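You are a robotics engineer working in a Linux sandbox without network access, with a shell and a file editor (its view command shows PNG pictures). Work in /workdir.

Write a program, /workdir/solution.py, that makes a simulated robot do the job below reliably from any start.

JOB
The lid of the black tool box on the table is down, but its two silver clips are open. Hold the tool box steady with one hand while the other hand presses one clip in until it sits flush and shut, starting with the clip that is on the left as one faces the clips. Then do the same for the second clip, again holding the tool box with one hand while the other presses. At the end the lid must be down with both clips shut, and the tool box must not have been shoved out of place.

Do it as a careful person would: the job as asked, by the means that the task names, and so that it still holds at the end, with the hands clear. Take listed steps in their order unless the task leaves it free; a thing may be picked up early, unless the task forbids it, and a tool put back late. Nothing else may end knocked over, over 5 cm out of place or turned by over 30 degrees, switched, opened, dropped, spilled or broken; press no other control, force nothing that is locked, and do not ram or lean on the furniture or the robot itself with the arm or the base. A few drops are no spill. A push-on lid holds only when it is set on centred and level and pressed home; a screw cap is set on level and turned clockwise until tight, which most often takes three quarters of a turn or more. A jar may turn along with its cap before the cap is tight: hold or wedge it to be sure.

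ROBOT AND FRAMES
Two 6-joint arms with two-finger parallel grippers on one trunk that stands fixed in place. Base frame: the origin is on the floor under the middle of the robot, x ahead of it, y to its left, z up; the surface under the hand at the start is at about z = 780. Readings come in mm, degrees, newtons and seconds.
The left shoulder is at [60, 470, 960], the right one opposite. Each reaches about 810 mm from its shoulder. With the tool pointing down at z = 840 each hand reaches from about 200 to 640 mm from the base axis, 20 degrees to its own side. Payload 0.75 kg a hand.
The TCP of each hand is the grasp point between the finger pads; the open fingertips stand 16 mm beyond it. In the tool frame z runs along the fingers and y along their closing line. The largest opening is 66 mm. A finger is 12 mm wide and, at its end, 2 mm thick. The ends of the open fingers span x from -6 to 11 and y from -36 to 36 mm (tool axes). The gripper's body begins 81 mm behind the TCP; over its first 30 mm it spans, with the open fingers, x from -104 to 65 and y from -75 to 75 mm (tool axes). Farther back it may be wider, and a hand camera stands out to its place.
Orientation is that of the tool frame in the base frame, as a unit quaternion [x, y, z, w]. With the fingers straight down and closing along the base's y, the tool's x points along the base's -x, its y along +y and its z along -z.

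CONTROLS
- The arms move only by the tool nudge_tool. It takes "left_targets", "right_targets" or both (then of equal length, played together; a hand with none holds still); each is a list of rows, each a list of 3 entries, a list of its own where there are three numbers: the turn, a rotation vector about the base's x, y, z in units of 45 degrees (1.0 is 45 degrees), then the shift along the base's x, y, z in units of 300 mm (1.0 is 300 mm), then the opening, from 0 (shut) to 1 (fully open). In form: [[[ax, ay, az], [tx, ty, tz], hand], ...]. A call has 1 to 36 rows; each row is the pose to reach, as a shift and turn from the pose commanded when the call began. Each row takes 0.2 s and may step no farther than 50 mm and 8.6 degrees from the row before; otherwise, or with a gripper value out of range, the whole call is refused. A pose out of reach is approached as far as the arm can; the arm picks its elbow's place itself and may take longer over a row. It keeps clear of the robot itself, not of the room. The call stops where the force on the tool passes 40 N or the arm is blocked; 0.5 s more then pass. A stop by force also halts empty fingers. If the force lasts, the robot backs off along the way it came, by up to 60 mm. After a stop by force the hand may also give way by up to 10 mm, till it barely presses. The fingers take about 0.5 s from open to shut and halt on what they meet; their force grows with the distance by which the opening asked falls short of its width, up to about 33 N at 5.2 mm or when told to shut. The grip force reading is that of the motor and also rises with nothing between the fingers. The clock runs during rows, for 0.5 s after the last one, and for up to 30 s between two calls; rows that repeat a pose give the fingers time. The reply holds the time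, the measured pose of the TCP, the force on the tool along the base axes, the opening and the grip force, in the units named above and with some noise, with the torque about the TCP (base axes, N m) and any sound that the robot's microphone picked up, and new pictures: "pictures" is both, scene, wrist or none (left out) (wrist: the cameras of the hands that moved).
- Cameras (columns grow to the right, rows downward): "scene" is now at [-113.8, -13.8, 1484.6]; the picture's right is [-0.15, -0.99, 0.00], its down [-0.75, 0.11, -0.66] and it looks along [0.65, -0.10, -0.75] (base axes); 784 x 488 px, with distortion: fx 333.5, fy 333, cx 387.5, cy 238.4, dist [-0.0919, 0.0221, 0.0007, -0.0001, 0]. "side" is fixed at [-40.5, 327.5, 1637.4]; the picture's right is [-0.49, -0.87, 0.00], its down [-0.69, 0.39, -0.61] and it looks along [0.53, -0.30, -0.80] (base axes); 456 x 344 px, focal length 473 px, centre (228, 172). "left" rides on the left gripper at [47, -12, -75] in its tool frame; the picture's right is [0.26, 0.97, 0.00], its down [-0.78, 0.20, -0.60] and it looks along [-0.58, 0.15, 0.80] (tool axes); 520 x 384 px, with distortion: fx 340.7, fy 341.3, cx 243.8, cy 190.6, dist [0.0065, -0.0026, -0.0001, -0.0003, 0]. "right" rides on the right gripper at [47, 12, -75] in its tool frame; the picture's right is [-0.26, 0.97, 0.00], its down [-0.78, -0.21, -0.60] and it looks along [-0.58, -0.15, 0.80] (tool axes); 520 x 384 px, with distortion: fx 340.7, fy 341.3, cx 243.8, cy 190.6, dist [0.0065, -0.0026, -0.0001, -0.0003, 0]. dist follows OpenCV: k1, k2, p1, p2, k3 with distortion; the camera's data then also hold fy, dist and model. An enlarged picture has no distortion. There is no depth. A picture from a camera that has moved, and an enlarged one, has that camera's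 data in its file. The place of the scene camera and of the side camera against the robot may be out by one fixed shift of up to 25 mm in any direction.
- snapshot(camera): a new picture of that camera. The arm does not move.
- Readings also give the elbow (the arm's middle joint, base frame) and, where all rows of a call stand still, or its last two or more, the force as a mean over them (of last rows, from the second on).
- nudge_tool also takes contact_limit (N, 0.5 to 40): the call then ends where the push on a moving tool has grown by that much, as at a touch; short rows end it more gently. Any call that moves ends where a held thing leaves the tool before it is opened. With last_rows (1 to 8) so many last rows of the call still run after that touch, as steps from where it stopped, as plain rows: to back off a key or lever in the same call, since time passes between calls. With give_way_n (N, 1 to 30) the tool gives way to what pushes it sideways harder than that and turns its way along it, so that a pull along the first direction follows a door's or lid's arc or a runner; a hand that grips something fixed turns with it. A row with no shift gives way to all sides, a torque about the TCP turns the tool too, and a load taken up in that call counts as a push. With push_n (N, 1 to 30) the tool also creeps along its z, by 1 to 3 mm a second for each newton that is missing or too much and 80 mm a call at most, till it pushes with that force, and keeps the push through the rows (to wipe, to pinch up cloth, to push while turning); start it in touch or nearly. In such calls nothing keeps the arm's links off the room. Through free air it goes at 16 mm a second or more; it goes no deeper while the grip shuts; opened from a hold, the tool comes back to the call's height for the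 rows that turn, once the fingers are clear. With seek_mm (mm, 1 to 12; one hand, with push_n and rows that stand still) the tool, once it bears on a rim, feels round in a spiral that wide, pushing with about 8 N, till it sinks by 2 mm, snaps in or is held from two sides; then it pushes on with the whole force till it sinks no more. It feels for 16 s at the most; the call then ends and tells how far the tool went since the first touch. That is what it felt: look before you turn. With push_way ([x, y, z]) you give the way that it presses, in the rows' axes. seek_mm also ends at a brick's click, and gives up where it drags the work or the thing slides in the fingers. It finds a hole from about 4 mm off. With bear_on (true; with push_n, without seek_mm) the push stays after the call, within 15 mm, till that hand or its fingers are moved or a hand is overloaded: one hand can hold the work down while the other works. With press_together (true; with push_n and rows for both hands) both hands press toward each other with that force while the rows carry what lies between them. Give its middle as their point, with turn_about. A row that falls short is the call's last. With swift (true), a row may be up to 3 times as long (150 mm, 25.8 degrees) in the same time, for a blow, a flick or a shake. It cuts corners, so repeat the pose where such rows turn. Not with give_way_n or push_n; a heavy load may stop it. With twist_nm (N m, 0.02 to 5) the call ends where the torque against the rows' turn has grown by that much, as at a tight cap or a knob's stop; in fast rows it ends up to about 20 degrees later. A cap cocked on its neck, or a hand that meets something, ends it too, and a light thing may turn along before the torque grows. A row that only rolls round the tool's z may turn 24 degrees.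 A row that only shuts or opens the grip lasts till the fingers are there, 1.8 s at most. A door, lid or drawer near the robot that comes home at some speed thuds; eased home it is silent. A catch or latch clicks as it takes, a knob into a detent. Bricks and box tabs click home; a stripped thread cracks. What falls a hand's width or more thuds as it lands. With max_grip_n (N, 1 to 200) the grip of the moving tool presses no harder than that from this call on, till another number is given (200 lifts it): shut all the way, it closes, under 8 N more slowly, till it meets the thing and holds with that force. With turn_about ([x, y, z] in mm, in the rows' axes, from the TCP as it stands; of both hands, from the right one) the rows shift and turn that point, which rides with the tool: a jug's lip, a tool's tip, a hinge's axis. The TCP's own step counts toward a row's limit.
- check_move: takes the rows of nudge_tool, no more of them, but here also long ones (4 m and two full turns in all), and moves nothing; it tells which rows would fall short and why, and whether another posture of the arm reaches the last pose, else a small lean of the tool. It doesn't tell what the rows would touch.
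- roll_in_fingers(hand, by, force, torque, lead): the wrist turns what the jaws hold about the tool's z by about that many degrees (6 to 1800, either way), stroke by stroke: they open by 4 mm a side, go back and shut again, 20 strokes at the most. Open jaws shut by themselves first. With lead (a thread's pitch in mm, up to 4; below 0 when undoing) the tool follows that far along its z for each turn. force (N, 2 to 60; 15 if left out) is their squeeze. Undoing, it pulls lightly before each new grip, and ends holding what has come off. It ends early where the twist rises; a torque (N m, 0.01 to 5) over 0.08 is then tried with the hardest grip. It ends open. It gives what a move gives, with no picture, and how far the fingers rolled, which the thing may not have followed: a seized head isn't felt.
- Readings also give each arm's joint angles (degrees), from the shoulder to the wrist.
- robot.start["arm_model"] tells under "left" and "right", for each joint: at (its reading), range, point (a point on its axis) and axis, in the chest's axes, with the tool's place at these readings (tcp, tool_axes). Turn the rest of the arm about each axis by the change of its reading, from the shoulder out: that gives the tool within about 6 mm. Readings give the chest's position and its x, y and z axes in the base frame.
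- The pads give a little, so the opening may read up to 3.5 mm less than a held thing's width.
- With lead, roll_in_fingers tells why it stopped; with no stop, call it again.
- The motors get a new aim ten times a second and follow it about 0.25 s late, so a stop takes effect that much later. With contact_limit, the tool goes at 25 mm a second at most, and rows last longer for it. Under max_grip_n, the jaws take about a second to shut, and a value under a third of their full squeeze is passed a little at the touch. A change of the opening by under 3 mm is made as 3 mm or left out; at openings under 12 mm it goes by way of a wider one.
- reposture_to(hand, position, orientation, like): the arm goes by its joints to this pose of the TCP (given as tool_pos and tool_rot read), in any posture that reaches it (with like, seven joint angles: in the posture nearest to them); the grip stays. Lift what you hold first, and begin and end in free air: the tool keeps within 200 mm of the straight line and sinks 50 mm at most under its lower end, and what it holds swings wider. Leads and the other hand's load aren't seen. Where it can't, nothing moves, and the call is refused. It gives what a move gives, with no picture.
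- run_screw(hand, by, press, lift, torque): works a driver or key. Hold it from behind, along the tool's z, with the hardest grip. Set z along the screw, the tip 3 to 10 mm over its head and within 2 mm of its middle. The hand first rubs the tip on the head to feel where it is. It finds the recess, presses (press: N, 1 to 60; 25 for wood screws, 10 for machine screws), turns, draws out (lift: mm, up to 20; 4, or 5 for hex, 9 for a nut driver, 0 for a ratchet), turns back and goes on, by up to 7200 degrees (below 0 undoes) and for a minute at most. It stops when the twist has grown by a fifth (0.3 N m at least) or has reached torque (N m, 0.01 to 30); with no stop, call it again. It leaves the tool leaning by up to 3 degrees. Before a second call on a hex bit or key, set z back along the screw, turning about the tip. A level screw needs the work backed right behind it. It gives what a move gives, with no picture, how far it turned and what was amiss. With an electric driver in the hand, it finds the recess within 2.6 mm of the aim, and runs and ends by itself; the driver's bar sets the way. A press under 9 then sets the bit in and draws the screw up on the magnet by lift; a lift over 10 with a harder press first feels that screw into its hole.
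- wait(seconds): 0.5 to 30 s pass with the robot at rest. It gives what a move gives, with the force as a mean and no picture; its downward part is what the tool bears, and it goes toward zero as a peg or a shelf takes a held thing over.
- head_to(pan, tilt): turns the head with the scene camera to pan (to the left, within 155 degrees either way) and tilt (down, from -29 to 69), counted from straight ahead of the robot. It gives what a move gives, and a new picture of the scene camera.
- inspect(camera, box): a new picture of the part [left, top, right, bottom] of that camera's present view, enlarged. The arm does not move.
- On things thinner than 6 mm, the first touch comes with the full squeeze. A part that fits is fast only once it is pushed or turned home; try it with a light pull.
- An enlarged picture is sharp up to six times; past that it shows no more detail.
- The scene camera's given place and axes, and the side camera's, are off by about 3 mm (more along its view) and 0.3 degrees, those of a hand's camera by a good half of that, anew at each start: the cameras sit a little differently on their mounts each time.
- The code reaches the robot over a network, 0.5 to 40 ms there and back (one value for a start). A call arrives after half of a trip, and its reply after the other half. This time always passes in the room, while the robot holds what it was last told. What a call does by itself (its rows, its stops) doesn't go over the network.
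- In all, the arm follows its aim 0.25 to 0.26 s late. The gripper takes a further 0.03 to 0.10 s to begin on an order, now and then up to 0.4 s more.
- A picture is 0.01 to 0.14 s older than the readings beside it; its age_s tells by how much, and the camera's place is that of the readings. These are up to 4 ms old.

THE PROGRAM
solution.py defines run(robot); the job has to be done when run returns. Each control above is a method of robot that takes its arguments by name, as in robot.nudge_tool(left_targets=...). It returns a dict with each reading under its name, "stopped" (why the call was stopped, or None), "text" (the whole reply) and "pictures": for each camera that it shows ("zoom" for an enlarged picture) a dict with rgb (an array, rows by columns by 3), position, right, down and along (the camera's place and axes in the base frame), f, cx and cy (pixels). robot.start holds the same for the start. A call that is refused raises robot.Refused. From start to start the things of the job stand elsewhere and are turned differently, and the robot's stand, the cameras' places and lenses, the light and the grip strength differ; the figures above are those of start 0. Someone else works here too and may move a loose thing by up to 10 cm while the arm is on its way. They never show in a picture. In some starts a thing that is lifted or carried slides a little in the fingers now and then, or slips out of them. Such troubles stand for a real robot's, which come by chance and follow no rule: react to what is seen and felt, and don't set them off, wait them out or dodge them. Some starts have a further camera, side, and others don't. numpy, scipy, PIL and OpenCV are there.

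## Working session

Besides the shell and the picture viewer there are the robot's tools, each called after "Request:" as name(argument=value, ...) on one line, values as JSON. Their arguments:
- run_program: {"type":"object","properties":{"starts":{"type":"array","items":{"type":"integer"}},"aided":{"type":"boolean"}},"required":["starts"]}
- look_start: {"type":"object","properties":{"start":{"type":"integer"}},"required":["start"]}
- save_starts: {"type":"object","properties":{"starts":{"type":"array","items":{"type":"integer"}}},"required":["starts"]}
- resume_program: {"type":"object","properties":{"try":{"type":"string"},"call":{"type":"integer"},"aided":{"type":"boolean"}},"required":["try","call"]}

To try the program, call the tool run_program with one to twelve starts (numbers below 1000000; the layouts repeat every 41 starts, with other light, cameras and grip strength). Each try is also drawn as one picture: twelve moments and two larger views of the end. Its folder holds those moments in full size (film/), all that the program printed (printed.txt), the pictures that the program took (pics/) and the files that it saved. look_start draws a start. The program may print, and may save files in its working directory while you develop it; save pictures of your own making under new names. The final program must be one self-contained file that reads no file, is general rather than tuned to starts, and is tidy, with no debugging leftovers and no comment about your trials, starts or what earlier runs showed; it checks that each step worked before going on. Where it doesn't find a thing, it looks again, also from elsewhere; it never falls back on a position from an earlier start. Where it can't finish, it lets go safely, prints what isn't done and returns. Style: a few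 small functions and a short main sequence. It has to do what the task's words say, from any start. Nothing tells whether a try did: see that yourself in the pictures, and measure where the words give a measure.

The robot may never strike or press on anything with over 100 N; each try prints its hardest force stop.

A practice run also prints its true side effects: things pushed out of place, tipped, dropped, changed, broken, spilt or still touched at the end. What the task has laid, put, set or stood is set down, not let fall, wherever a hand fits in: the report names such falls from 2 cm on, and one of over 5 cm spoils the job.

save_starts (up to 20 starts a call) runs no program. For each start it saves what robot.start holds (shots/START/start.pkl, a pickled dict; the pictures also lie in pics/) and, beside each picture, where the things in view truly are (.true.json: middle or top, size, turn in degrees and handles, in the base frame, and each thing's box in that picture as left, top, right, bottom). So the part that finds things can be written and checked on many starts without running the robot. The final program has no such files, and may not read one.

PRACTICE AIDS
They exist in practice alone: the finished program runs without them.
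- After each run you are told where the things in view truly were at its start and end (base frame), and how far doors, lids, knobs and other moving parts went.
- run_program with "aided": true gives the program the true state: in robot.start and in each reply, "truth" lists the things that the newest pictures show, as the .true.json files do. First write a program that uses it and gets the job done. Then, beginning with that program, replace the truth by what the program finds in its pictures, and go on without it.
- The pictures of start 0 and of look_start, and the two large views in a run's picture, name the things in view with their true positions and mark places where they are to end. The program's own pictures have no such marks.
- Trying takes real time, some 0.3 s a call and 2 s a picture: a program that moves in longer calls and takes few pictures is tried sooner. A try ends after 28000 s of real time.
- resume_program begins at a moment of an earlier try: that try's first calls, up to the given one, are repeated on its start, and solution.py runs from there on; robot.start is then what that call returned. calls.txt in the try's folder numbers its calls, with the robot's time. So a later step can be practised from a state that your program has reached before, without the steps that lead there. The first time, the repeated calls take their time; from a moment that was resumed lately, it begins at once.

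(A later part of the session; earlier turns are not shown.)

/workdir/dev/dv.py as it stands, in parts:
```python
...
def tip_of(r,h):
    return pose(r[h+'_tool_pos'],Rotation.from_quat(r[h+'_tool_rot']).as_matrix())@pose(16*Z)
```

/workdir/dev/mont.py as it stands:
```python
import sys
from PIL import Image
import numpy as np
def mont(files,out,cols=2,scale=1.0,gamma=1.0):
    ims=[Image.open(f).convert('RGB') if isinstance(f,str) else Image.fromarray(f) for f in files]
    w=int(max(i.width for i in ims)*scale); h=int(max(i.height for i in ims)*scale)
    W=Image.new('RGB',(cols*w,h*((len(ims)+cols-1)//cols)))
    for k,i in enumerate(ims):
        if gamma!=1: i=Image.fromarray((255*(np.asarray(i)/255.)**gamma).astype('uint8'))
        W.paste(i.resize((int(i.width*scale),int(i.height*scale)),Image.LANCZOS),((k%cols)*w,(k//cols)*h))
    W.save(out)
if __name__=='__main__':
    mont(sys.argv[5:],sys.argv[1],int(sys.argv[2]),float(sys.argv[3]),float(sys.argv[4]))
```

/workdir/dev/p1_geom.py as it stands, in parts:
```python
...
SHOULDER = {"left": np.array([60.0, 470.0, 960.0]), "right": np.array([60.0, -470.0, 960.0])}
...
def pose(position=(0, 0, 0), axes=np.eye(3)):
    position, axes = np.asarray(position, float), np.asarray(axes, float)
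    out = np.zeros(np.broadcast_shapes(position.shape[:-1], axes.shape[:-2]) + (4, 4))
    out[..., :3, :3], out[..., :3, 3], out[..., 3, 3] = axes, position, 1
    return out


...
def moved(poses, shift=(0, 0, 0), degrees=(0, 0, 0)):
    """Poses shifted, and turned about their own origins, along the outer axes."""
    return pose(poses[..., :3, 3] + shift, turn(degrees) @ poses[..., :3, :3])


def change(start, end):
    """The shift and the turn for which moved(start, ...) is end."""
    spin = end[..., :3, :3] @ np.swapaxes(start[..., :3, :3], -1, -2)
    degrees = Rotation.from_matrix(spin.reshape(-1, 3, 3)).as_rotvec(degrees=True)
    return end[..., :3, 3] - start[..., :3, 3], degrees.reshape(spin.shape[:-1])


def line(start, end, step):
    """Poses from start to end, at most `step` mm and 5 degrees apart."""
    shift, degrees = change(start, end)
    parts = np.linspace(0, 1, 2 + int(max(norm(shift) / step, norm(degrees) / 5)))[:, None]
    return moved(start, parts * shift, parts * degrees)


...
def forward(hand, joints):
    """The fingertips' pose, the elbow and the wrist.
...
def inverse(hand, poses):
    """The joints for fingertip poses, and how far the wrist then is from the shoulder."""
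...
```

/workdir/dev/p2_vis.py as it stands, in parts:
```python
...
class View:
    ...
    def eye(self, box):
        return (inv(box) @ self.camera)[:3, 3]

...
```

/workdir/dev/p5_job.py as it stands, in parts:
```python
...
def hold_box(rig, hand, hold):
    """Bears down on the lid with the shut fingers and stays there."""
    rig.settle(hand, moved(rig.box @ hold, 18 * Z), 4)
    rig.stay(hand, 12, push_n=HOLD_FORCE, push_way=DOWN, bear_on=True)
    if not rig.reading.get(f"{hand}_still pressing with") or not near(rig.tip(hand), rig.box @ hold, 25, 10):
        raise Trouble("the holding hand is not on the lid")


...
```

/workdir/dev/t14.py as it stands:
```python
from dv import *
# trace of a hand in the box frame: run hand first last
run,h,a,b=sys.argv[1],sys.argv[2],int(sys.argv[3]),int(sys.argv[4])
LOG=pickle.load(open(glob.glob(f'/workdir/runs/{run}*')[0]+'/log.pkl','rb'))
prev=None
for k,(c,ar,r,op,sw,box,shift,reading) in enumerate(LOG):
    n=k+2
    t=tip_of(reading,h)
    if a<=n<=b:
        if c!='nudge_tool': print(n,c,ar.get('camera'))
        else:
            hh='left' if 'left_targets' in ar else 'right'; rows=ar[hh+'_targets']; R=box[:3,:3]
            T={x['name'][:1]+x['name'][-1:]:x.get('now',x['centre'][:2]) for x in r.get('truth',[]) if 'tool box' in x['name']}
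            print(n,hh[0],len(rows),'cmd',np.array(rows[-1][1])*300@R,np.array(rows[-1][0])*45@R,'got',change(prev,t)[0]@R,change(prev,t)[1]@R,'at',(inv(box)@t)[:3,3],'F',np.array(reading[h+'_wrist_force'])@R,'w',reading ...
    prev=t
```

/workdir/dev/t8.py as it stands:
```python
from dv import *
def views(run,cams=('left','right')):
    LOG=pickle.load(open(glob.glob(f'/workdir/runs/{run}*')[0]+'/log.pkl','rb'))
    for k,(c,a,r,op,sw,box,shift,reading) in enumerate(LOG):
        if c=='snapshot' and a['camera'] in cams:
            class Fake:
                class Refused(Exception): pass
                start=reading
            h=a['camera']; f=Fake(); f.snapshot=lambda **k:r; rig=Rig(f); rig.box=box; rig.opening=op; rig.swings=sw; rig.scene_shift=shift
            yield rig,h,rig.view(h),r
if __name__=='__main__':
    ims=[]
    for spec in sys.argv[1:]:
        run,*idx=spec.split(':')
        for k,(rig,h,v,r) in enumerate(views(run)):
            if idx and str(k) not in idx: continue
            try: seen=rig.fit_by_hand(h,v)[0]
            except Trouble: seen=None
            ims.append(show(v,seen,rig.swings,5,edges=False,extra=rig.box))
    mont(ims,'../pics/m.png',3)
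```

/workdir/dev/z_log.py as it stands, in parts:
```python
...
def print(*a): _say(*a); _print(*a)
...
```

```bash
cd /workdir/dev; sed -i "s/,T or '')/,list(T.values())[1:3] or '')/" t14.py; python3 t14.py 014_start0 left 27 64 | cut -c1-175; grep -h "press\|fit_by" ../runs/014_start{1,2,3,4,14}/full.txt | uniq | cut -c1-90
```

```text
27 snapshot left
28 l 3 cmd [0. 0. 0.] [0. 0. 0.] got [ 1.3  0.8 -2.1] [ 0.3 -0.2  0.1] at [-102.5 -166.7  102. ] F [-2.3  0.5  3.3] w 0.0  [90.0, 90.0]
29 l 6 cmd [-26.7  20.2 -51.8] [-2.3  2.5 -0.1] got [-21.5  19.4 -56.8] [-2.   1.5 -0.6] at [-124.  -147.3   45.3] F [15.6 -4.7  5.8] w 0.0  [90.0, 90.0]
30 l 1 cmd [-5.3  0.7  4.8] [-0.3  1.   0.5] got [-5.8  0.4  3.3] [-0.7  1.   0.4] at [-129.8 -146.9   48.6] F [16.4 -3.8  4.9] w 0.0  [90.0, 90.0]
31 l 1 cmd [ 0.3  8.1 -6.5] [ 0.4 -0.   0. ] got [-0.1  7.7 -6. ] [0.2 0.  0. ] at [-129.9 -139.2   42.6] F [13.8 -3.4  6.6] w 0.0  [90.0, 90.0]
32 l 2 cmd [ 0.4 12.5 -0.5] [ 0.2 -0.  -0. ] got [ 0.2 12.9  0.1] [ 0.4  0.1 -0.2] at [-129.8 -126.3   42.7] F [15.9 -4.9  6.7] w 0.0  [90.0, 90.0]
33 l 2 cmd [ 0.3 12.6 -0.5] [-0.2 -0.1  0.2] got [ 0.8 12.2 -0.6] [-0.2 -0.1  0.3] at [-129.  -114.1   42.2] F [16.3 -5.6  7.6] w 0.0  [90.0, 90.0]
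34 l 1 cmd [-0.5  0.3  9.4] [-0.   0.  -0.1] got [ 0.6  0.7 -1.7] [-0.2 -0.7  0.2] at [-128.4 -113.3   40.5] F [ 8.8 -3.7 -0.6] w 0.0  [90.0, 90.0]
35 l 1 cmd [-1.1 -0.5 10.9] [ 0.2  0.7 -0.3] got [ 2.1  0.5 -1.6] [-0.3 -0.8 -0.6] at [-126.3 -112.8   38.9] F [ 2.8  0.9 -5.5] w 0.0  [90.0, 90.0]
36 l 2 cmd [-3.  -0.9 12.3] [0.5 1.5 0.2] got [-4.   0.2 10.9] [0.5 1.6 0.1] at [-130.3 -112.6   49.9] F [-10.    3.2  -9.3] w 0.0  [90.0, 90.0]
37 l 1 cmd [-6.  -1.1  5.6] [ 0.  -0.1  0.1] got [-4.8 -2.1  5.5] [-0.  -0.   0.2] at [-135.1 -114.7   55.4] F [ 3.  -0.7 -6.9] w 0.0  [89.0, 90.0]
38 l 1 cmd [-8.3  1.   4.1] [ 0.1 -0.1 -0.1] got [-9.4  1.1 12.6] [ 0.1  0.6 -0.4] at [-144.5 -113.6   68. ] F [17.7 -4.7  1. ] w 0.0  [61.9, 90.0]
39 l 1 cmd [ 1.1 -0.  -8.4] [-0.1 -0.8  0.3] got [-1.4  0.3  2.1] [ 0.1  0.2 -0. ] at [-145.9 -113.3   70.1] F [12.2 -3.8  3.2] w 0.0  [56.7, 90.0]
40 l 1 cmd [  2.5  -0.3 -10.4] [-0.2 -1.   0.3] got [-1.5 -0.5 -1.4] [ 0.3 -0.2  1. ] at [-147.4 -113.8   68.7] F [ 3.2 -1.8  5.9] w 0.0  [56.8, 90.0]
41 l 1 cmd [ 3.8  0.  -9. ] [-0.4 -0.8 -0.7] got [ 2.4  0.2 -6.7] [-0.3 -0.5 -0.5] at [-145.1 -113.6   61.9] F [-3.9  1.3  5.7] w 0.0  [56.8, 90.0]
42 l 1 cmd [ 1.6 -0.2 -2.4] [-0.1 -0.3 -0.2] got [ 1.5  0.8 -3.4] [ 0.  -0.2 -0.4] at [-143.6 -112.8   58.5] F [0.4 1.  5.4] w 0.0  [56.8, 90.0]
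43 l 1 cmd [-7.9 -0.9  4.5] [-0.1 -0.   0.2] got [-3.3 -1.   0.4] [-0.4 -0.7 -0.1] at [-146.8 -113.8   58.9] F [15.6 -3.7  6. ] w 0.0  [56.8, 90.0]
44 l 1 cmd [-4.5  0.1  3.9] [0.2 0.7 0.3] got [-3.9  0.5  2.8] [0.4 0.5 0.3] at [-150.7 -113.3   61.8] F [16.9 -4.3  6.7] w 0.0  [56.8, 90.0]
45 l 2 cmd [-12.1  -0.4   3.6] [-0.1  0.2  0. ] got [-12.4  -1.    2.8] [-0.1 -0.   0. ] at [-163.1 -114.3   64.5] F [18.9 -4.8  5.6] w 0.0  [54.1, 90.0]
46 l 2 cmd [-6.8  0.6 10.4] [ 0.   0.2 -0. ] got [-6.  -1.8  5.3] [-0.7  0.3  0.1] at [-169.1 -116.1   69.9] F [22.8 -7.4  5.1] w 0.0  [42.5, 90.0]
47 l 1 cmd [-0.9  2.3  5. ] [ 0.7 -0.1 -0.1] got [-3.8  0.1  5.8] [ 0.7 -0.1  0.4] at [-172.9 -116.    75.7] F [17.9 -4.7  4.3] w 0.0  [37.7, 90.0]
48 l 1 cmd [ 2.9  2.2 -0.7] [-0.1 -0.  -0.6] got [0.5 0.3 0.5] [ 0.2 -0.2 -0.5] at [-172.4 -115.7   76.2] F [16.9 -3.8  3.1] w 0.0  [36.8, 90.0]
49 l 1 cmd [ 2.5  2.1 -1.2] [-0.3  0.1 -0.1] got [-0.3  0.4  0.5] [0.1 0.4 0.1] at [-172.8 -115.4   76.7] F [-9.2 -0.7  0.5] w 0.0  [36.5, 90.0]
50 l 1 cmd [ 2.8  1.7 -1.6] [-0.4 -0.2 -0.3] got [ 2.2 -0.2 -4.1] [-0.1 -0.4 -0.1] at [-170.5 -115.6   72.6] F [-12.6  -1.2  -0.4] w 0.0  [37.3, 90.0]
51 l 1 cmd [0.6 1.9 2.4] [-0.3  0.2 -0.2] got [ 3.4  4.1 -2.8] [-0.7  0.  -0.9] at [-167.1 -111.6   69.8] F [-6.9 -2.3 -1.8] w 0.0  [34.8, 90.0]
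52 l 2 cmd [-1.1 -2.1 20.4] [0.4 0.2 0.7] got [ 3.4  2.  -0.8] [-0.3 -1.6  0.3] at [-163.7 -109.6   68.9] F [-20.3   2.6 -12.4] w 0.0  [31.5, 90.0]
53 l 2 cmd [-4.4 -4.2 20.9] [0.8 1.8 0.4] got [-1.8 -2.2  7. ] [-0.1  0.9 -0.2] at [-165.5 -111.8   76. ] F [-12.8   2.2 -16.1] w 0.0  [19.9, 90.0]
54 l 2 cmd [-2.7 -1.9 14. ] [0.9 0.8 0.5] got [-1.  -1.7  1.2] [ 0.6 -0.6  0.7] at [-166.5 -113.5   77.2] F [-18.    3.7 -19.9] w 0.0  [18.8, 90.0]
55 l 2 cmd [-1.8 -0.3 12.8] [ 0.3  1.4 -0.2] got [-6.9 -0.8 41.8] [1.5 3.2 0.2] at [-173.4 -114.3  119. ] F [ 1.6 -0.4 -7. ] w 0.0  [13.0, 90.0]
56 l 3 cmd [  4.7   0.6 -28.2] [-1.2 -1.8 -0.4] got [ 0.5  2.  -0.5] [-0.5  0.9 -0.4] at [-172.8 -112.2  118.4] F [-8.7 -0.3  0.9] w 0.0  [13.0, 90.0]
57 l 3 cmd [  4.1  -1.4 -27.6] [-0.7 -2.7  0. ] got [  3.1  -2.5 -16.7] [-0.1 -1.9  0.4] at [-169.7 -114.7  101.7] F [-2.9  0.9  5. ] w 0.0  [13.9, 90.0]
58 l 4 cmd [ 23.7 -27.3  17.2] [0. 0. 0.] got [ 28.2 -25.3 -14.1] [-0.7 -2.8 -0.4] at [-141.5 -140.    87.6] F [-19.3   5.1  -7. ] w 0.0  [13.9, 90.0]
59 l 3 cmd [-4.1 -2.  30.7] [0.7 2.8 0.4] got [-4.1 -1.3 30.6] [0.7 2.5 0.4] at [-145.6 -141.3  118.3] F [-14.3   3.8  -8.7] w 0.0  [13.9, 90.0]
60 l 24 cmd [119.6 -70.7 378.1] [ 6.2  7.1 -0.7] got [101.1 -72.9 396.7] [ 6.5  8.6 -0.1] at [ -44.5 -214.2  514.9] F [-18.6  -0.6  10.3] w 0.0  [14.0, 90.0]
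61 l 24 cmd [ 296.9 -136.9 -113.3] [ -9.7 -79.4  71.9] got [ 319.9 -146.8 -107.1] [ -9.1 -77.2  71.5] at [ 275.4 -361.   407.8] F [-1.5 -0.5  5.7] w 0.0  [14.0, 90.0]
62 l 3 cmd [  4.2   0.6 -33.8] [ 1.8 -2.6  1.4] got [  2.9   0.7 -38.2] [ 1.2 -4.6  0.8] at [ 278.3 -360.3  369.6] F [-9.1  1.7 10.4] w 0.0  [14.0, 90.0]
63 l 1 cmd [2.5 0.2 4.4] [0.6 2.  0.6] got [2.7 0.2 3.5] [0.7 1.4 0.6] at [ 280.9 -360.   373.1] F [-7.1  1.3  5.7] w 0.0  [14.0, 90.0]
64 r 4 cmd [ 7.4 19.7 34. ] [0. 0. 0.] got [0.1 0.  0.1] [0.1 0.1 0. ] at [ 281.  -360.   373.2] F [-6.3  0.9  5.1] w 0.0  [14.0, 90.0]
fit_by #12 left 0.74 [ 10.5 -10.5   1.1] [ 0.1 -0.8 -3.2]
fit_by #29 right 0.60 [-12.1   8.   -0.7] [ 0.2 -0.4  2.5]
press right c45 z[ 1.3  8.  -5.9] x[ 9.9 -0.6  1.4] r478
fit_by #69 right 0.58 [-11.3   8.7  -0.8] [ 0.3 -0.5  2.4]
fit_by #69 right 0.58 [-11.3   8.6  -0.8] [ 0.3 -0.5  2.4]
fit_by #87 right 0.66 [-4.  -4.9 -5.1] [-2.2 -1.1 -1.3]
press right c41 z[-5.7  6.5 -5. ] x[-7.9 -5.9  1.5] r404
fit_by #118 right 0.61 [-2.4 -4.6 -5.1] [-2.1 -0.8 -1.2]
fit_by #13 left 0.54 [-10.8  -5.1   2.1] [-0.1 -0.1  0.9]
fit_by #27 left 0.59 [-0.5  0.3  0.8] [ 0.1  0.9 -1.2]
fit_by #27 left 0.60 [-1.1  0.8  1.1] [ 0.   1.3 -1.1]
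press left c45 z[-4.   7.7 -5. ] x[8.3 5.3 1.5] r489
fit_by #68 left 0.34 [-0.9  0.9  1.4] [ 0.   1.5 -1.2]
fit_by #68 left 0.62 [0.1 0.5 1.1] [-0.   1.4 -1.4]
press left c45 z[-4.   7.7 -5. ] x[8.3 5.3 1.5] r489
fit_by #104 left 0.57 [-3.4  3.6  1.2] [ 0.1  1.2 -0.8]
fit_by #122 left 0.64 [-0.8 -0.4 -0.2] [-0.5  0.6  0.1]
press left c37 z[ 2.1  8.4 -5. ] x[ 9.8 -1.5  1.5] r338
fit_by #150 left 0.57 [-0.2  0.   0.1] [-0.6  0.6  0.1]
fit_by #12 right 0.58 [ 6.2 19.4 10.3] [ 4.1 -4.2 -3.4]
fit_by #19 right 0.63 [-26.2 -10.3   3. ] [-0.   0.1 -3.7]
fit_by #69 right 0.45 [-28.1  -3.4  -4.9] [-1.7  3.6 -1. ]
fit_by #69 right 0.45 [-28.1  -3.5  -4.9] [-1.7  3.7 -1. ]
press right c84 z[ 8.2  4.  -4.1] x[ 5.  -8.5  1.6] r558
fit_by #101 right 0.41 [-22.9  -7.   -3.5] [-1.7  3.5 -0.3]
fit_by #101 right 0.41 [-23.7  -5.9  -3.2] [-1.9  3.4 -0.4]
fit_by #115 left 0.66 [-28.   -1.1   4.2] [-1.6  1.9  1.1]
fit_by #171 left 0.48 [-22.9  -2.8   7.2] [-1.8  0.6  0.7]
press left c78 z[-8.6  4.  -3.1] x[ 2.8 -1.3 -9.5] r535
fit_by #203 left 0.46 [-19.    4.4   5.2] [-1.8 -0.7  0.2]
fit_by #203 left 0.47 [-18.9   3.9   6.1] [-1.6 -0.8  0.3]
fit_by #216 right 0.70 [-30.7  -4.4  -3.2] [ 0.5  0.3 -3.2]
fit_by #253 right 0.76 [-31.3  -3.9  -2.7] [ 1.1  0.2 -3.2]
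fit_by #14 left 0.64 [  9.7 -10.6  -1. ] [ 3.3 -1.5 -1.4]
fit_by #27 left 0.61 [-9.2 -8.4 -4.6] [ 2.1  0.  -5.4]
press left c52 z[ 4.9  7.1 -5. ] x[ 8.6 -4.9  1.5] r312
fit_by #59 left 0.58 [-7.  -8.9 -5.2] [ 2.3 -0.2 -5.4]
fit_by #80 right 0.53 [ 11.8 -25.1  -3.5] [-0.4  2.4 -4.8]
fit_by #80 right 0.53 [ 11.2 -25.2  -3.7] [-0.4  2.3 -4.9]
press right c56 z[-2.8  7.6 -5.9] x[ 9.6  2.4 -1.4] r516
fit_by #123 right 0.51 [ 12.9 -24.   -2.9] [-0.4  2.7 -5. ]
fit_by #123 right 0.51 [ 12.9 -24.   -3. ] [-0.4  2.7 -5. ]
fit_by #12 left 0.71 [-1.6 -5.5 -0.8] [ 2.7 -1.2 -2. ]
fit_by #25 right 0.38 [-8.4  5.9  0.6] [ 0.1 -0.3 -0.9]
press right c82 z[ 8.6  4.  -3.1] x[-2.8 -1.3 -9.5] r536
fit_by #54 right 0.40 [-8.8  8.9  1.8] [-0.1  0.5 -1.2]
fit_by #54 right 0.40 [-8.5  8.6  1.7] [-0.1  0.4 -1.1]
fit_by #68 left 0.64 [-17.2   7.   -2.3] [ 1.4 -3.7 -2.5]
fit_by #141 left 0.46 [-18.    8.8  -8.2] [ 2.4 -1.8 -2.3]
press left c91 z[-8.6  4.  -3.1] x[ 2.8 -1.3 -9.5] r544
fit_by #166 left 0.44 [-19.    5.7  -7.7] [ 2.4 -2.  -2. ]
fit_by #166 left 0.46 [-19.6   1.8  -6.4] [ 2.7 -3.2 -2.1]
fit_by #181 right 0.63 [-12.    6.6   3. ] [ 0.7 -0.7 -0.4]
fit_by #224 right 0.73 [-13.4   4.9   3.2] [ 0.8 -0.5  0.1]
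```

```bash
cd /workdir/dev; cat > t15.py <<'E'
from dv import *
import matplotlib; matplotlib.use('Agg'); import matplotlib.pyplot as plt
def jac(h,q):
    tcp=lambda q:forward(h,q)[0]@pose(-16*Z)
    s,w=change(tcp(q),tcp(q+0.01*np.eye(6)))
    return np.c_[s/1000/np.radians(.01),w/.01]   # rows: joints
def data(run,h):
    LOG=pickle.load(open(glob.glob(f'/workdir/runs/{run}*')[0]+'/log.pkl','rb'))
    out=[];prev=None
    for k,(c,ar,r,op,sw,box,shift,reading) in enumerate(LOG):
        if c!='nudge_tool': continue
        t=tip_of(reading,h); q=inverse(h,t)[0]; tau=jac(h,q)@np.r_[reading[h+'_wrist_force'],reading[h+'_moment']]
        if prev is not None and h+'_targets' in ar and 'push_n' not in ar and not prev[3]:
            row=ar[h+'_targets'][-1]; 
            c=inverse(h,moved(prev[0]@pose(-16*Z),np.array(row[1])*300,np.array(row[0])*45)@pose(16*Z))[0]
            out.append(np.r_[c-prev[1],q-prev[1],prev[2],tau,q,k+2])
        prev=(t,q,tau,h+'_still pressing with' in reading)
    return np.array(out)
if __name__=='__main__':
    fig,ax=plt.subplots(4,6,figsize=(18,11))
    for i,(run,h) in enumerate([('014_start0','left'),('014_start14','right')]):
        D=data(run,h); small=np.abs(D[:,:6]).max(1)<12
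        for j in range(6):
            e=D[small,j]-D[small,6+j]; dt=D[small,18+j]-D[small,12+j]
            ax[2*i,j].plot(e,dt,'.'); ax[2*i,j].set_title(f'{run} {h} j{j} K={np.sum(e*dt)/np.sum(e*e):.2f}/deg')
            ax[2*i+1,j].plot(np.clip(D[:,6+j],-4,4),D[:,18+j],'.'); ax[2*i+1,j].grid()
    plt.tight_layout(); plt.savefig('../pics/m.png',dpi=80)
E
python3 t15.py
```

```text
Traceback (most recent call last):
  File "/workdir/dev/t15.py", line 2, in <module>
    import matplotlib; matplotlib.use('Agg'); import matplotlib.pyplot as plt
    ^^^^^^^^^^^^^^^^^
ModuleNotFoundError: No module named 'matplotlib'
```

View /workdir/pics/m.png

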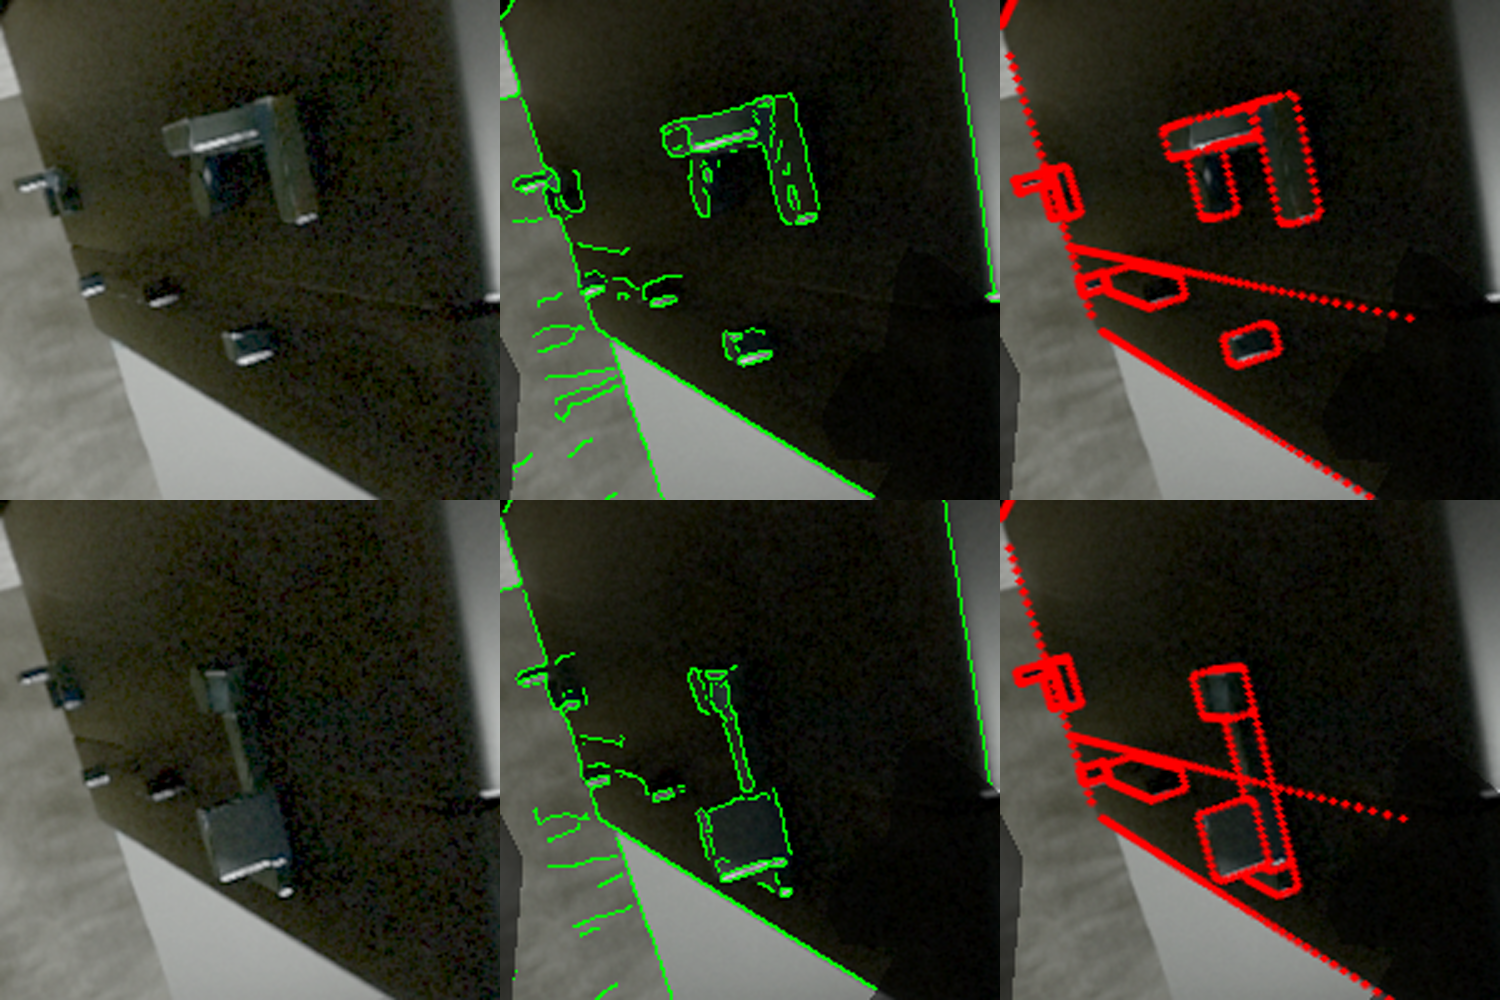

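```bash
cd /workdir/dev; python3 - <<'E'
s=open('t15.py').read()
s=s.replace("import matplotlib; matplotlib.use('Agg'); import matplotlib.pyplot as plt\n","""def plot(x,y,title,w=250,h=200):
    im=np.full((h,w,3),255,'uint8'); X_,Y_=np.abs(x).max()*1.05,np.abs(y).max()*1.05
    cv2.line(im,(w//2,0),(w//2,h),(190,)*3); cv2.line(im,(0,h//2),(w,h//2),(190,)*3); cv2.rectangle(im,(0,0),(w-1,h-1),0)
    for a,b in zip(x,y): cv2.circle(im,(int(w/2+a/X_*w/2),int(h/2-b/Y_*h/2)),2,(200,0,0),-1)
    cv2.putText(im,f'{title} x{X_:.1f} y{Y_:.2f}',(3,14),0,.42,0); return im
""")
s=s[:s.index("if __name__")]+'''if __name__=='__main__':
    ims=[]
    for i,(run,h) in enumerate([('014_start0','left'),('014_start14','right')]):
        D=data(run,h); small=np.abs(D[:,:6]).max(1)<12; a=[];b=[]
        for j in range(6):
            e=D[small,j]-D[small,6+j]; dt=D[small,18+j]-D[small,12+j]
            a.append(plot(e,dt,f'j{j} K={np.sum(e*dt)/np.sum(e*e):.2f}')); b.append(plot(np.clip(D[:,6+j],-4,4),D[:,18+j],'tau(dq)'))
        ims+=a+b
    mont(ims,'../pics/m.png',6)
'''
open('t15.py','w').write(s)
E
python3 t15.py
```

```text
(no output)
```

View /workdir/pics/m.png

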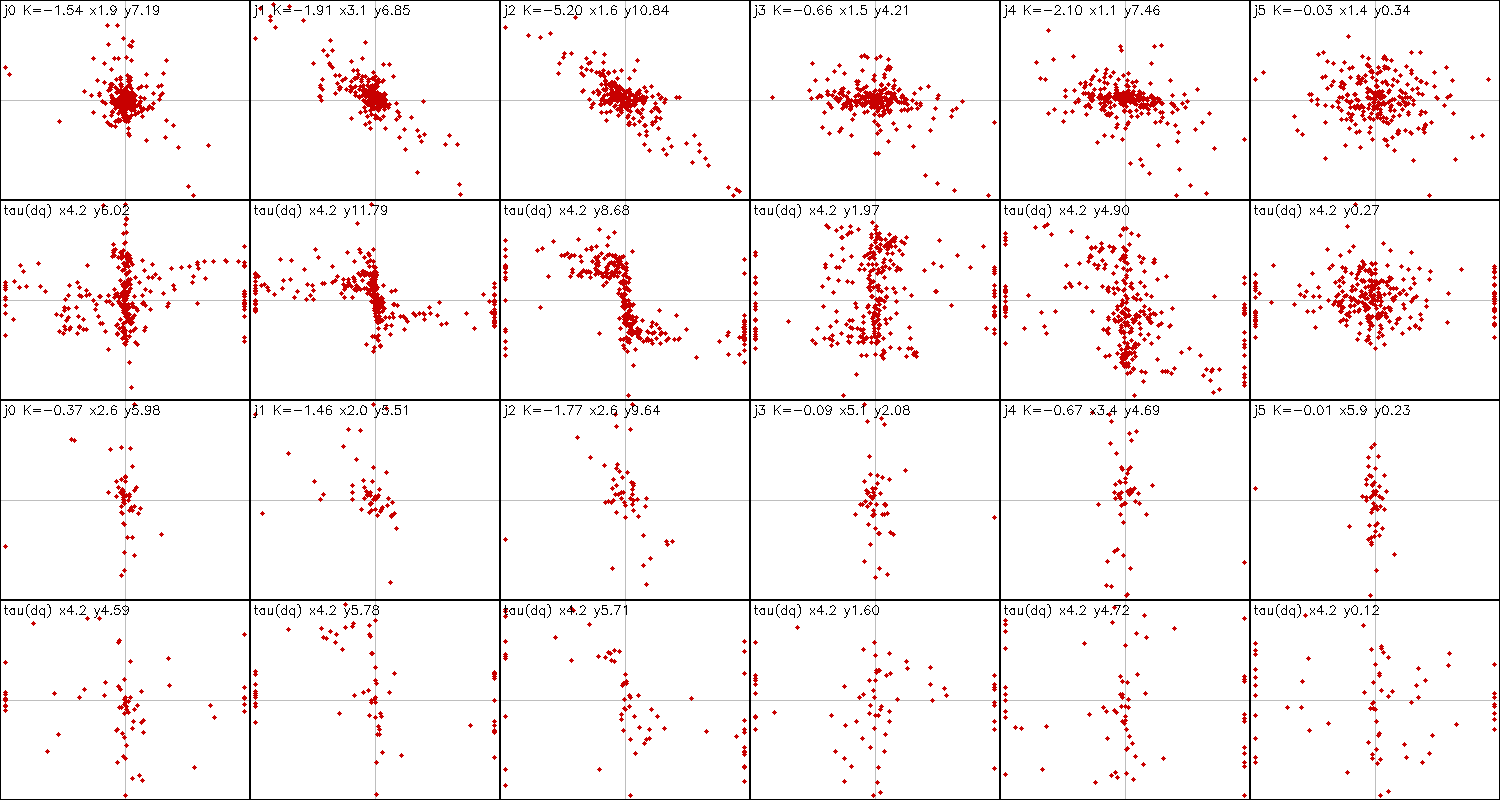

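```bash
cd /workdir/dev; cat > t16.py <<'E'
from t15 import *
def segs(run,h):
    LOG=pickle.load(open(glob.glob(f'/workdir/runs/{run}*')[0]+'/log.pkl','rb'))
    out=[[]];prev=None;cmd=None
    for k,(c,ar,r,op,sw,box,shift,reading) in enumerate(LOG):
        if c!='nudge_tool': continue
        t=tip_of(reading,h); q=inverse(h,t)[0]
        if h+'_targets' in ar:
            if cmd is None or 'push_n' in ar or r.get('stopped') or prev[1]:
                cmd=t@pose(-16*Z); out.append([])
            else:
                row=ar[h+'_targets'][-1]; cmd=moved(cmd,np.array(row[1])*300,np.array(row[0])*45)
                out[-1].append(np.r_[inverse(h,cmd@pose(16*Z))[0]-q,q-prev[0],q,k+2])
        prev=(q,h+'_still pressing with' in reading)
    return [np.array(o) for o in out if len(o)>5]
if __name__=='__main__':
    S=segs(sys.argv[1],sys.argv[2])
    np.set_printoptions(precision=2,suppress=True,linewidth=170,floatmode='fixed')
    for r in S[int(sys.argv[3])]: print(int(r[-1]),'dq',' '.join(f'{x:6.2f}' for x in r[6:12]),' lag',' '.join(f'{x:5.2f}' for x in r[:6]))
E
python3 t16.py 014_start0 left 0 | head -48; echo; python3 t16.py 014_start4 right 0 | tail -28
```

```text
6 dq  18.09 -16.82   4.94  -0.62   9.12  17.82  lag -1.04 -0.16  1.98  0.66 -0.76 -0.77
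10 dq -44.56  43.67 -21.09  -9.17 -34.03 -79.98  lag  0.90  1.82 -0.39 -2.30 -0.21  1.50
11 dq  -0.00   2.39   0.40  -0.13  -0.38  -0.38  lag  0.89  1.68 -0.31 -2.27 -0.37  1.56
14 dq  42.93 -45.09  22.03   9.64  33.92  79.09  lag -0.82  0.04  2.08  0.69 -0.72 -0.76
24 dq  10.07  41.93 -11.26 -66.43 -68.63 125.24  lag -0.94  0.29  0.38 -0.64 -3.72  0.71
25 dq -13.39  20.48  11.34 -29.76  -5.74  30.19  lag -0.98  1.12 -0.24 -1.99 -2.13  1.49
28 dq  -0.09   0.13   0.35  -0.75   0.08   0.51  lag -0.89  1.00 -0.60 -1.24 -2.22  0.98
29 dq  -2.31  10.24  -7.12  -5.49  -1.97   7.65  lag -1.04  1.05 -1.72 -1.91 -2.89  1.45
30 dq  -0.24   0.08  -0.95  -0.18  -1.03   0.38  lag -1.00  0.95 -1.62 -2.18 -2.64  1.49
31 dq  -0.89   1.03  -0.54  -1.67  -0.40   1.12  lag -1.01  1.04 -1.61 -2.52 -2.48  1.70
32 dq  -1.39   0.48  -0.78  -1.07  -0.66   0.01  lag -1.05  0.98 -1.53 -2.56 -2.78  1.72
33 dq  -1.58   0.19  -0.45  -1.20  -1.53   0.04  lag -1.02  1.14 -1.87 -2.22 -2.76  1.46
34 dq  -0.20  -0.01  -0.08   0.74  -0.58  -1.17  lag -0.82  0.04 -1.80 -1.06 -2.45  0.51
35 dq   0.06  -0.01  -0.21   2.23   0.13  -2.08  lag -0.67 -1.02 -1.57 -2.20 -2.24  1.69
36 dq   0.06  -0.70  -0.10  -1.38   0.22   1.51  lag -0.59 -1.33 -1.33 -2.05 -2.26  1.43
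37 dq   0.30  -0.15  -1.09   1.97  -0.25  -2.25  lag -0.62 -1.01 -1.99 -1.17 -2.30  0.43
38 dq   0.24   0.05  -2.78   3.65   0.07  -3.87  lag -0.71 -0.17 -2.04 -1.34 -2.56  0.34
39 dq   0.02   0.02  -0.34   0.12   0.06  -0.17  lag -0.82  0.52 -1.58 -1.98 -2.85  0.74
40 dq  -0.17   0.12   0.12  -1.29  -0.74   0.37  lag -0.77  1.11 -1.29 -1.32 -2.40  0.74
41 dq   0.03   0.53   0.05   0.51   0.29  -0.02  lag -0.74  1.18 -1.05 -1.12 -2.22  0.70
42 dq   0.02   0.36  -0.03   0.16   0.41   0.05  lag -0.72  0.90 -0.78 -1.10 -2.46  0.64
43 dq   0.19   0.36  -1.45   3.20  -0.16  -3.40  lag -0.69  1.08 -1.66 -1.17 -2.67  0.52
44 dq  -0.00   0.27  -0.76  -0.51  -0.08   0.16  lag -0.67  1.02 -1.79 -1.01 -2.77  0.50
45 dq   0.37   1.62  -4.11   4.22  -0.04  -4.69  lag -0.73  0.95 -1.68 -0.97 -2.85  0.60
46 dq   0.16   0.12  -1.70   2.76  -0.41  -2.54  lag -0.79  0.84 -2.27 -0.11 -2.43 -0.94
47 dq   0.08   0.02  -0.98   0.53   0.09  -1.61  lag -0.93  0.69 -1.87 -0.07 -2.10 -0.64
48 dq   0.14   0.10  -0.26   0.49   0.64  -0.48  lag -1.22  0.42 -1.17 -0.67 -2.39  0.28
49 dq  -0.05  -0.01   0.17  -0.95  -0.12   0.96  lag -1.46  0.18 -0.66 -0.32 -2.57  0.25
50 dq  -0.02   0.07   0.50  -0.13   0.00   0.24  lag -1.69 -0.12 -0.66  0.23 -2.75 -0.11
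51 dq  -0.40   0.02   0.19   0.73  -0.00   0.15  lag -1.51 -0.44 -0.85  0.10 -2.93 -0.65
52 dq  -0.38  -0.52   0.27   2.56  -0.51  -3.49  lag -0.99 -2.15 -0.84 -0.15 -2.62 -0.53
53 dq   0.26  -0.59  -0.01   0.07   0.16   0.53  lag -0.74 -3.14 -1.03 -0.68 -2.49 -0.80
54 dq   0.13  -0.13   0.06  -0.15  -0.11  -0.92  lag -0.64 -4.02 -1.27 -1.01 -2.30 -0.22
55 dq   0.33  -3.18  -0.47  -0.34   0.53  -0.32  lag -0.83 -1.67 -1.13 -1.04 -2.53  0.70
56 dq  -0.23   0.03   0.21  -0.86  -0.22   1.85  lag -0.79  0.18 -0.39 -0.76 -2.49  0.41
57 dq   0.13   0.99   0.75  -0.31  -0.11  -0.15  lag -0.89  1.26 -0.83  0.26 -2.41 -0.22
58 dq   2.31  -3.90   9.19  -1.94   2.17   4.34  lag -0.70 -1.67 -0.32 -1.12 -2.46  0.89
59 dq   0.17  -2.80   0.14  -0.26  -0.03  -0.14  lag -0.64 -1.50 -0.56 -1.37 -2.47  1.26
60 dq   9.64 -34.21 -17.45  32.92  23.59 -52.47  lag -1.20 -2.85  3.01  1.49 -2.56 -0.12
61 dq  -4.83 -31.91  21.33  60.22  58.35 -94.60  lag -1.36  1.10  2.20  0.98 -0.33 -0.81
62 dq   1.47  -0.74   8.58  -1.73  -3.37  -0.20  lag -0.97  0.11  1.87  0.38 -1.05 -1.17
63 dq   0.61  -1.14   0.03  -0.67  -0.32  -0.22  lag -1.21 -0.10  1.82  0.55 -1.35 -1.34
76 dq  -0.29  -0.00   0.00   0.12   0.02  -0.13  lag -1.11  0.27  1.67  0.57 -1.11 -1.34
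77 dq   7.31  41.75   7.88 -88.72 -71.07 109.11  lag -0.70  1.07 -0.20  0.10 -2.38 -0.02
78 dq  -7.55  15.21   1.72  -6.18   2.99   8.43  lag -0.79  1.19 -1.22  1.04 -1.56 -1.11
81 dq  -0.09   0.11   0.25  -0.38   0.04   0.31  lag -0.70  1.07 -1.47  1.42 -1.60 -1.41
82 dq  -5.12  16.74 -31.46  13.31  -7.00 -24.79  lag -0.68  1.42 -3.11  3.38 -1.41 -3.68
83 dq  -0.27   0.03  -0.95   0.36  -0.80  -1.17  lag -0.61  1.39 -2.95  3.06 -1.25 -2.97

84 dq  -1.39   0.17   0.24  -0.50  -1.44  -0.30  lag  0.37  2.89 -2.68 -1.89  1.29  2.05
85 dq   0.01   0.05   0.84  -0.48   0.10  -0.03  lag  0.45  2.16 -2.60 -1.92  1.50  2.31
86 dq  -0.02   0.01   0.31  -0.42   0.11   0.36  lag  0.55  1.45 -2.90 -1.53  1.61  2.18
87 dq   0.03  -0.41   0.07   0.22   0.16  -0.16  lag  0.63  1.17 -3.31 -1.37  1.57  2.20
88 dq   0.06  -0.15  -0.34   0.37   0.22  -0.13  lag  0.64  1.05 -3.40 -1.57  1.32  2.35
89 dq  -1.06  -0.06  -0.18  -0.47  -0.75  -0.46  lag  0.29  0.58 -2.49 -1.93  0.56  2.71
90 dq  -0.43  -0.73   0.45  -0.46  -1.12   0.56  lag  0.36  0.84 -2.06 -1.85  0.94  2.46
91 dq   0.00  -0.12   0.36  -0.07  -0.10  -0.07  lag  0.41  1.20 -1.97 -1.71  1.41  2.25
92 dq  -0.04  -0.04   0.17  -0.02   0.53  -0.17  lag  0.51  1.62 -2.09 -1.54  1.35  2.20
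93 dq   0.04   0.08  -0.09   0.07   0.22  -0.00  lag  0.57  1.98 -2.14 -1.44  1.09  2.16
94 dq  -0.00  -0.06   0.23  -0.06  -0.14   0.08  lag  0.63  2.39 -2.43 -1.28  0.97  2.05
95 dq   0.08  -0.02   0.02   0.41   0.18  -0.92  lag  0.63  1.44 -2.55 -1.08  1.27  1.71
96 dq  -0.01  -0.15   0.01   0.56   0.21  -0.82  lag  0.63  0.69 -2.76 -1.43  1.41  2.16
97 dq  -0.03  -0.94  -0.00  -0.19   0.02   0.11  lag  0.66  0.92 -3.05 -1.57  1.55  2.46
98 dq   0.17  -1.75   1.13  -0.17   0.11   0.76  lag  0.63  0.65 -2.10 -1.53  1.62  2.15
99 dq   0.03  -0.31   0.59   0.00   0.32  -0.16  lag  0.57  0.66 -1.71 -1.49  1.34  2.00
100 dq   0.03  -1.70   1.57   0.55   0.13  -0.80  lag  0.57  0.58 -1.40 -1.88  1.14  2.42
101 dq   0.05  -1.46   1.01  -0.05   0.08  -0.46  lag  0.57  0.47 -1.27 -1.94  1.25  2.69
102 dq   0.05  -1.42   0.19   0.19   0.64  -0.91  lag  0.53  0.61 -1.35 -1.78  1.34  2.77
103 dq   0.01  -0.85  -0.02   0.49   0.91  -1.38  lag  0.46  0.82 -2.15 -1.60  1.30  2.84
104 dq  -0.17  -0.01  -0.89   0.60   0.24  -0.32  lag  0.55  1.05 -2.08 -2.01  1.08  3.22
105 dq  -0.04  -0.14  -1.58   0.21   0.79  -0.95  lag  0.59  1.39 -2.61 -1.94  1.13  2.49
106 dq  -0.01   0.04  -3.49   0.67   1.25  -2.94  lag  0.52  2.14 -2.27 -1.91  1.01  2.71
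107 dq  -0.01   0.08  -0.28   0.09   0.17  -0.05  lag  0.47  2.76 -1.58 -1.94  0.82  3.02
108 dq  -0.01   0.47   0.39  -0.07  -0.04   0.74  lag  0.43  2.93 -1.33 -1.89  0.68  2.59
109 dq  -0.04   0.27  -0.01  -0.09   0.05  -0.63  lag  0.43  2.81 -1.00 -1.79  0.45  2.82
110 dq  -0.01   0.75  -1.48   0.54   0.62  -1.46  lag  0.32  2.77 -2.12 -1.66  0.64  2.58
111 dq  -0.18   0.05  -1.34   0.51   0.16  -0.39  lag  0.38  2.72 -1.94 -2.03  0.72  2.75
```

```bash
cd /workdir/dev; cat > t17.py <<'E'
from t16 import *
np.set_printoptions(precision=1,suppress=True,linewidth=200)
for run in sys.argv[1:]:
  for h in SHOULDER:
    W=[[] for j in range(3)]
    for S in segs(run,h):
        for j in range(3):
            last=None
            for r in S:
                if np.abs(r[6:9]).max()>12: last=None
                if abs(r[6+j])>0.35:
                    if last is not None and np.sign(r[6+j])!=last[0]: W[j].append(((r[j]-last[1])*np.sign(r[6+j])).round(1))
                    last=(np.sign(r[6+j]),r[j])
    print(run,h,*[np.sort(w) for w in W])
E
python3 t17.py 014_start{0,1,2,3,4,14} 013_start6 013_start14
```

```text
014_start0 left [-0.6 -0.3 -0.1 -0.1  0.   0.1  0.2  0.2  0.2  0.3  0.3  0.3  0.3  0.3  0.4  0.4  0.4  0.4  0.4  0.4  0.5  0.5  0.5  0.5  0.5  0.5  0.6  0.6  0.7  0.8] [2.  2.1 2.2 2.3 2.3 2.3 2.4 2.4 2.4 2.5 2.5 2.6 2.7 2.9 2.9 3.1] [0.1 0.1 0.2 0.3 0.4 0.5 0.6 0.7 0.8 0.8 0.8 0.8 1.  1.  1.  1.1 1.1 1.1 1.1 1.1 1.1 1.2 1.2 1.6 1.7]
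014_start0 right [-0.2 -0.1  0.2  0.3  0.3  0.5  0.7] [] [-1.4  0.2  0.4  0.4]
014_start1 left [0.1 0.1 0.4 0.4 0.4 0.5] [2.  2.2] [-0.6 -0.3  0.3  0.3  0.4  0.6]
014_start1 right [0.1 0.2 0.2 0.2 0.3 1.1] [2.3] [0.2 0.3 0.5 0.7 0.8 0.9 0.9 0.9 1.1 1.1]
014_start2 left [-0.3 -0.   0.4  0.4  0.5] [1.3 2.4 2.6 2.9 2.9 3.1 3.1 3.3] [-1.   0.4  0.4  0.6  0.7  0.7  0.9  1.1  1.1  1.4  1.5  2. ]
014_start2 right [-0.1  0.9] [] [0.6 0.7]
014_start3 left [0.2 0.3 0.4] [2.7] [0.  0.9 1.2 1.6]
014_start3 right [-0.5 -0.4 -0.3 -0.1 -0.   0.1  0.1  0.1  0.3  0.3  0.4  0.5] [0.1 0.7 1.6 2.1 2.4 2.5 2.8] [-1.2 -0.6 -0.3  0.2  0.5  0.9  0.9  1.   1.   1.1  1.3  1.5  1.8  2.3]
014_start4 left [0.2 0.5 0.5 0.7] [2.] [-0.4 -0. ]
014_start4 right [0.3] [2.  2.1 2.4 2.5] [0.  0.8 0.8 0.9 1.  1.3]
014_start14 left [0.1 0.1 0.4 0.4 0.4 0.5] [2.  2.2] [-0.6 -0.3  0.3  0.3  0.4  0.6]
014_start14 right [0.1 0.2 0.2 0.2 0.3 1.1] [2.3] [0.2 0.3 0.5 0.7 0.8 0.9 0.9 0.9 1.1 1.1]
013_start6 left [0.8] [] [-0.7]
013_start6 right [-0.   0.7] [2.2 2.6 2.7 2.7 2.8] [0.  0.7 0.9 1.  1.  1.2 1.3]
013_start14 left [0.2 0.3 0.3 0.5] [1.4] [-0.7  0.2  0.3  0.3  0.3  0.5  0.6  0.7  0.8  0.9  1.1  1.2]
013_start14 right [0.2 0.2] [2.3] [-0.4  0.4  0.5  0.7  0.9]
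```

```bash
cd /workdir/dev; sed -i "s#glob.glob(f'/workdir/runs/{run}\*')\[0\]+'/log.pkl'#f'/workdir/runs/{run}/log.pkl'#" t8.py t14.py t15.py t16.py; for s in 1 2 3 4 14; do head -4 ../runs/014_start$s/full.txt | tail -3| cut -c1-70; done; python3 t8.py 014_start{0,1,2,3,4,14}:0
```

```text
locate #11 [511.5  44.8 -54.8] 0.62 [(525.0, 36.0, -55.0), 90.0, 90.0,
fit_by #12 left 0.74 [ 10.5 -10.5   1.1] [ 0.1 -0.8 -3.2]
locate #14 [521.7  34.3 -54.7] 0.64 [(525.0, 36.0, -55.0), 90.0, 90.0,
locate #12 [448.3 -23.9 177.3] 0.64 [(437.0, -31.0, 177.0), 90.0, 90.0
fit_by #13 left 0.54 [-10.8  -5.1   2.1] [-0.1 -0.1  0.9]
locate #15 [437.7 -28.6 177.4] 0.60 [(437.0, -31.0, 177.0), 90.0, 90.0
locate #11 [476.  -55.5 105.9] 0.64 [(453.0, -44.0, 106.0), 90.0, 90.0
fit_by #12 right 0.58 [ 6.2 19.4 10.3] [ 4.1 -4.2 -3.4]
locate #14 [482.4 -36.3 105.9] 0.64 [(453.0, -44.0, 106.0), 90.0, 90.0
locate #13 [ 523.    97.7 -114.8] 0.63 [(536.0, 84.0, -115.0), 90.0, 9
fit_by #14 left 0.64 [  9.7 -10.6  -1. ] [ 3.3 -1.5 -1.4]
locate #16 [ 532.9   87.5 -114.9] 0.62 [(536.0, 84.0, -115.0), 90.0, 9
locate #11 [479.1  26.6  70.7] 0.66 [(461.0, 31.0, 71.0), 90.0, 90.0, 
fit_by #12 left 0.71 [-1.6 -5.5 -0.8] [ 2.7 -1.2 -2. ]
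locate #15 [478.6  23.6  70.9] 0.66 [(461.0, 31.0, 71.0), 90.0, 90.0, 
```

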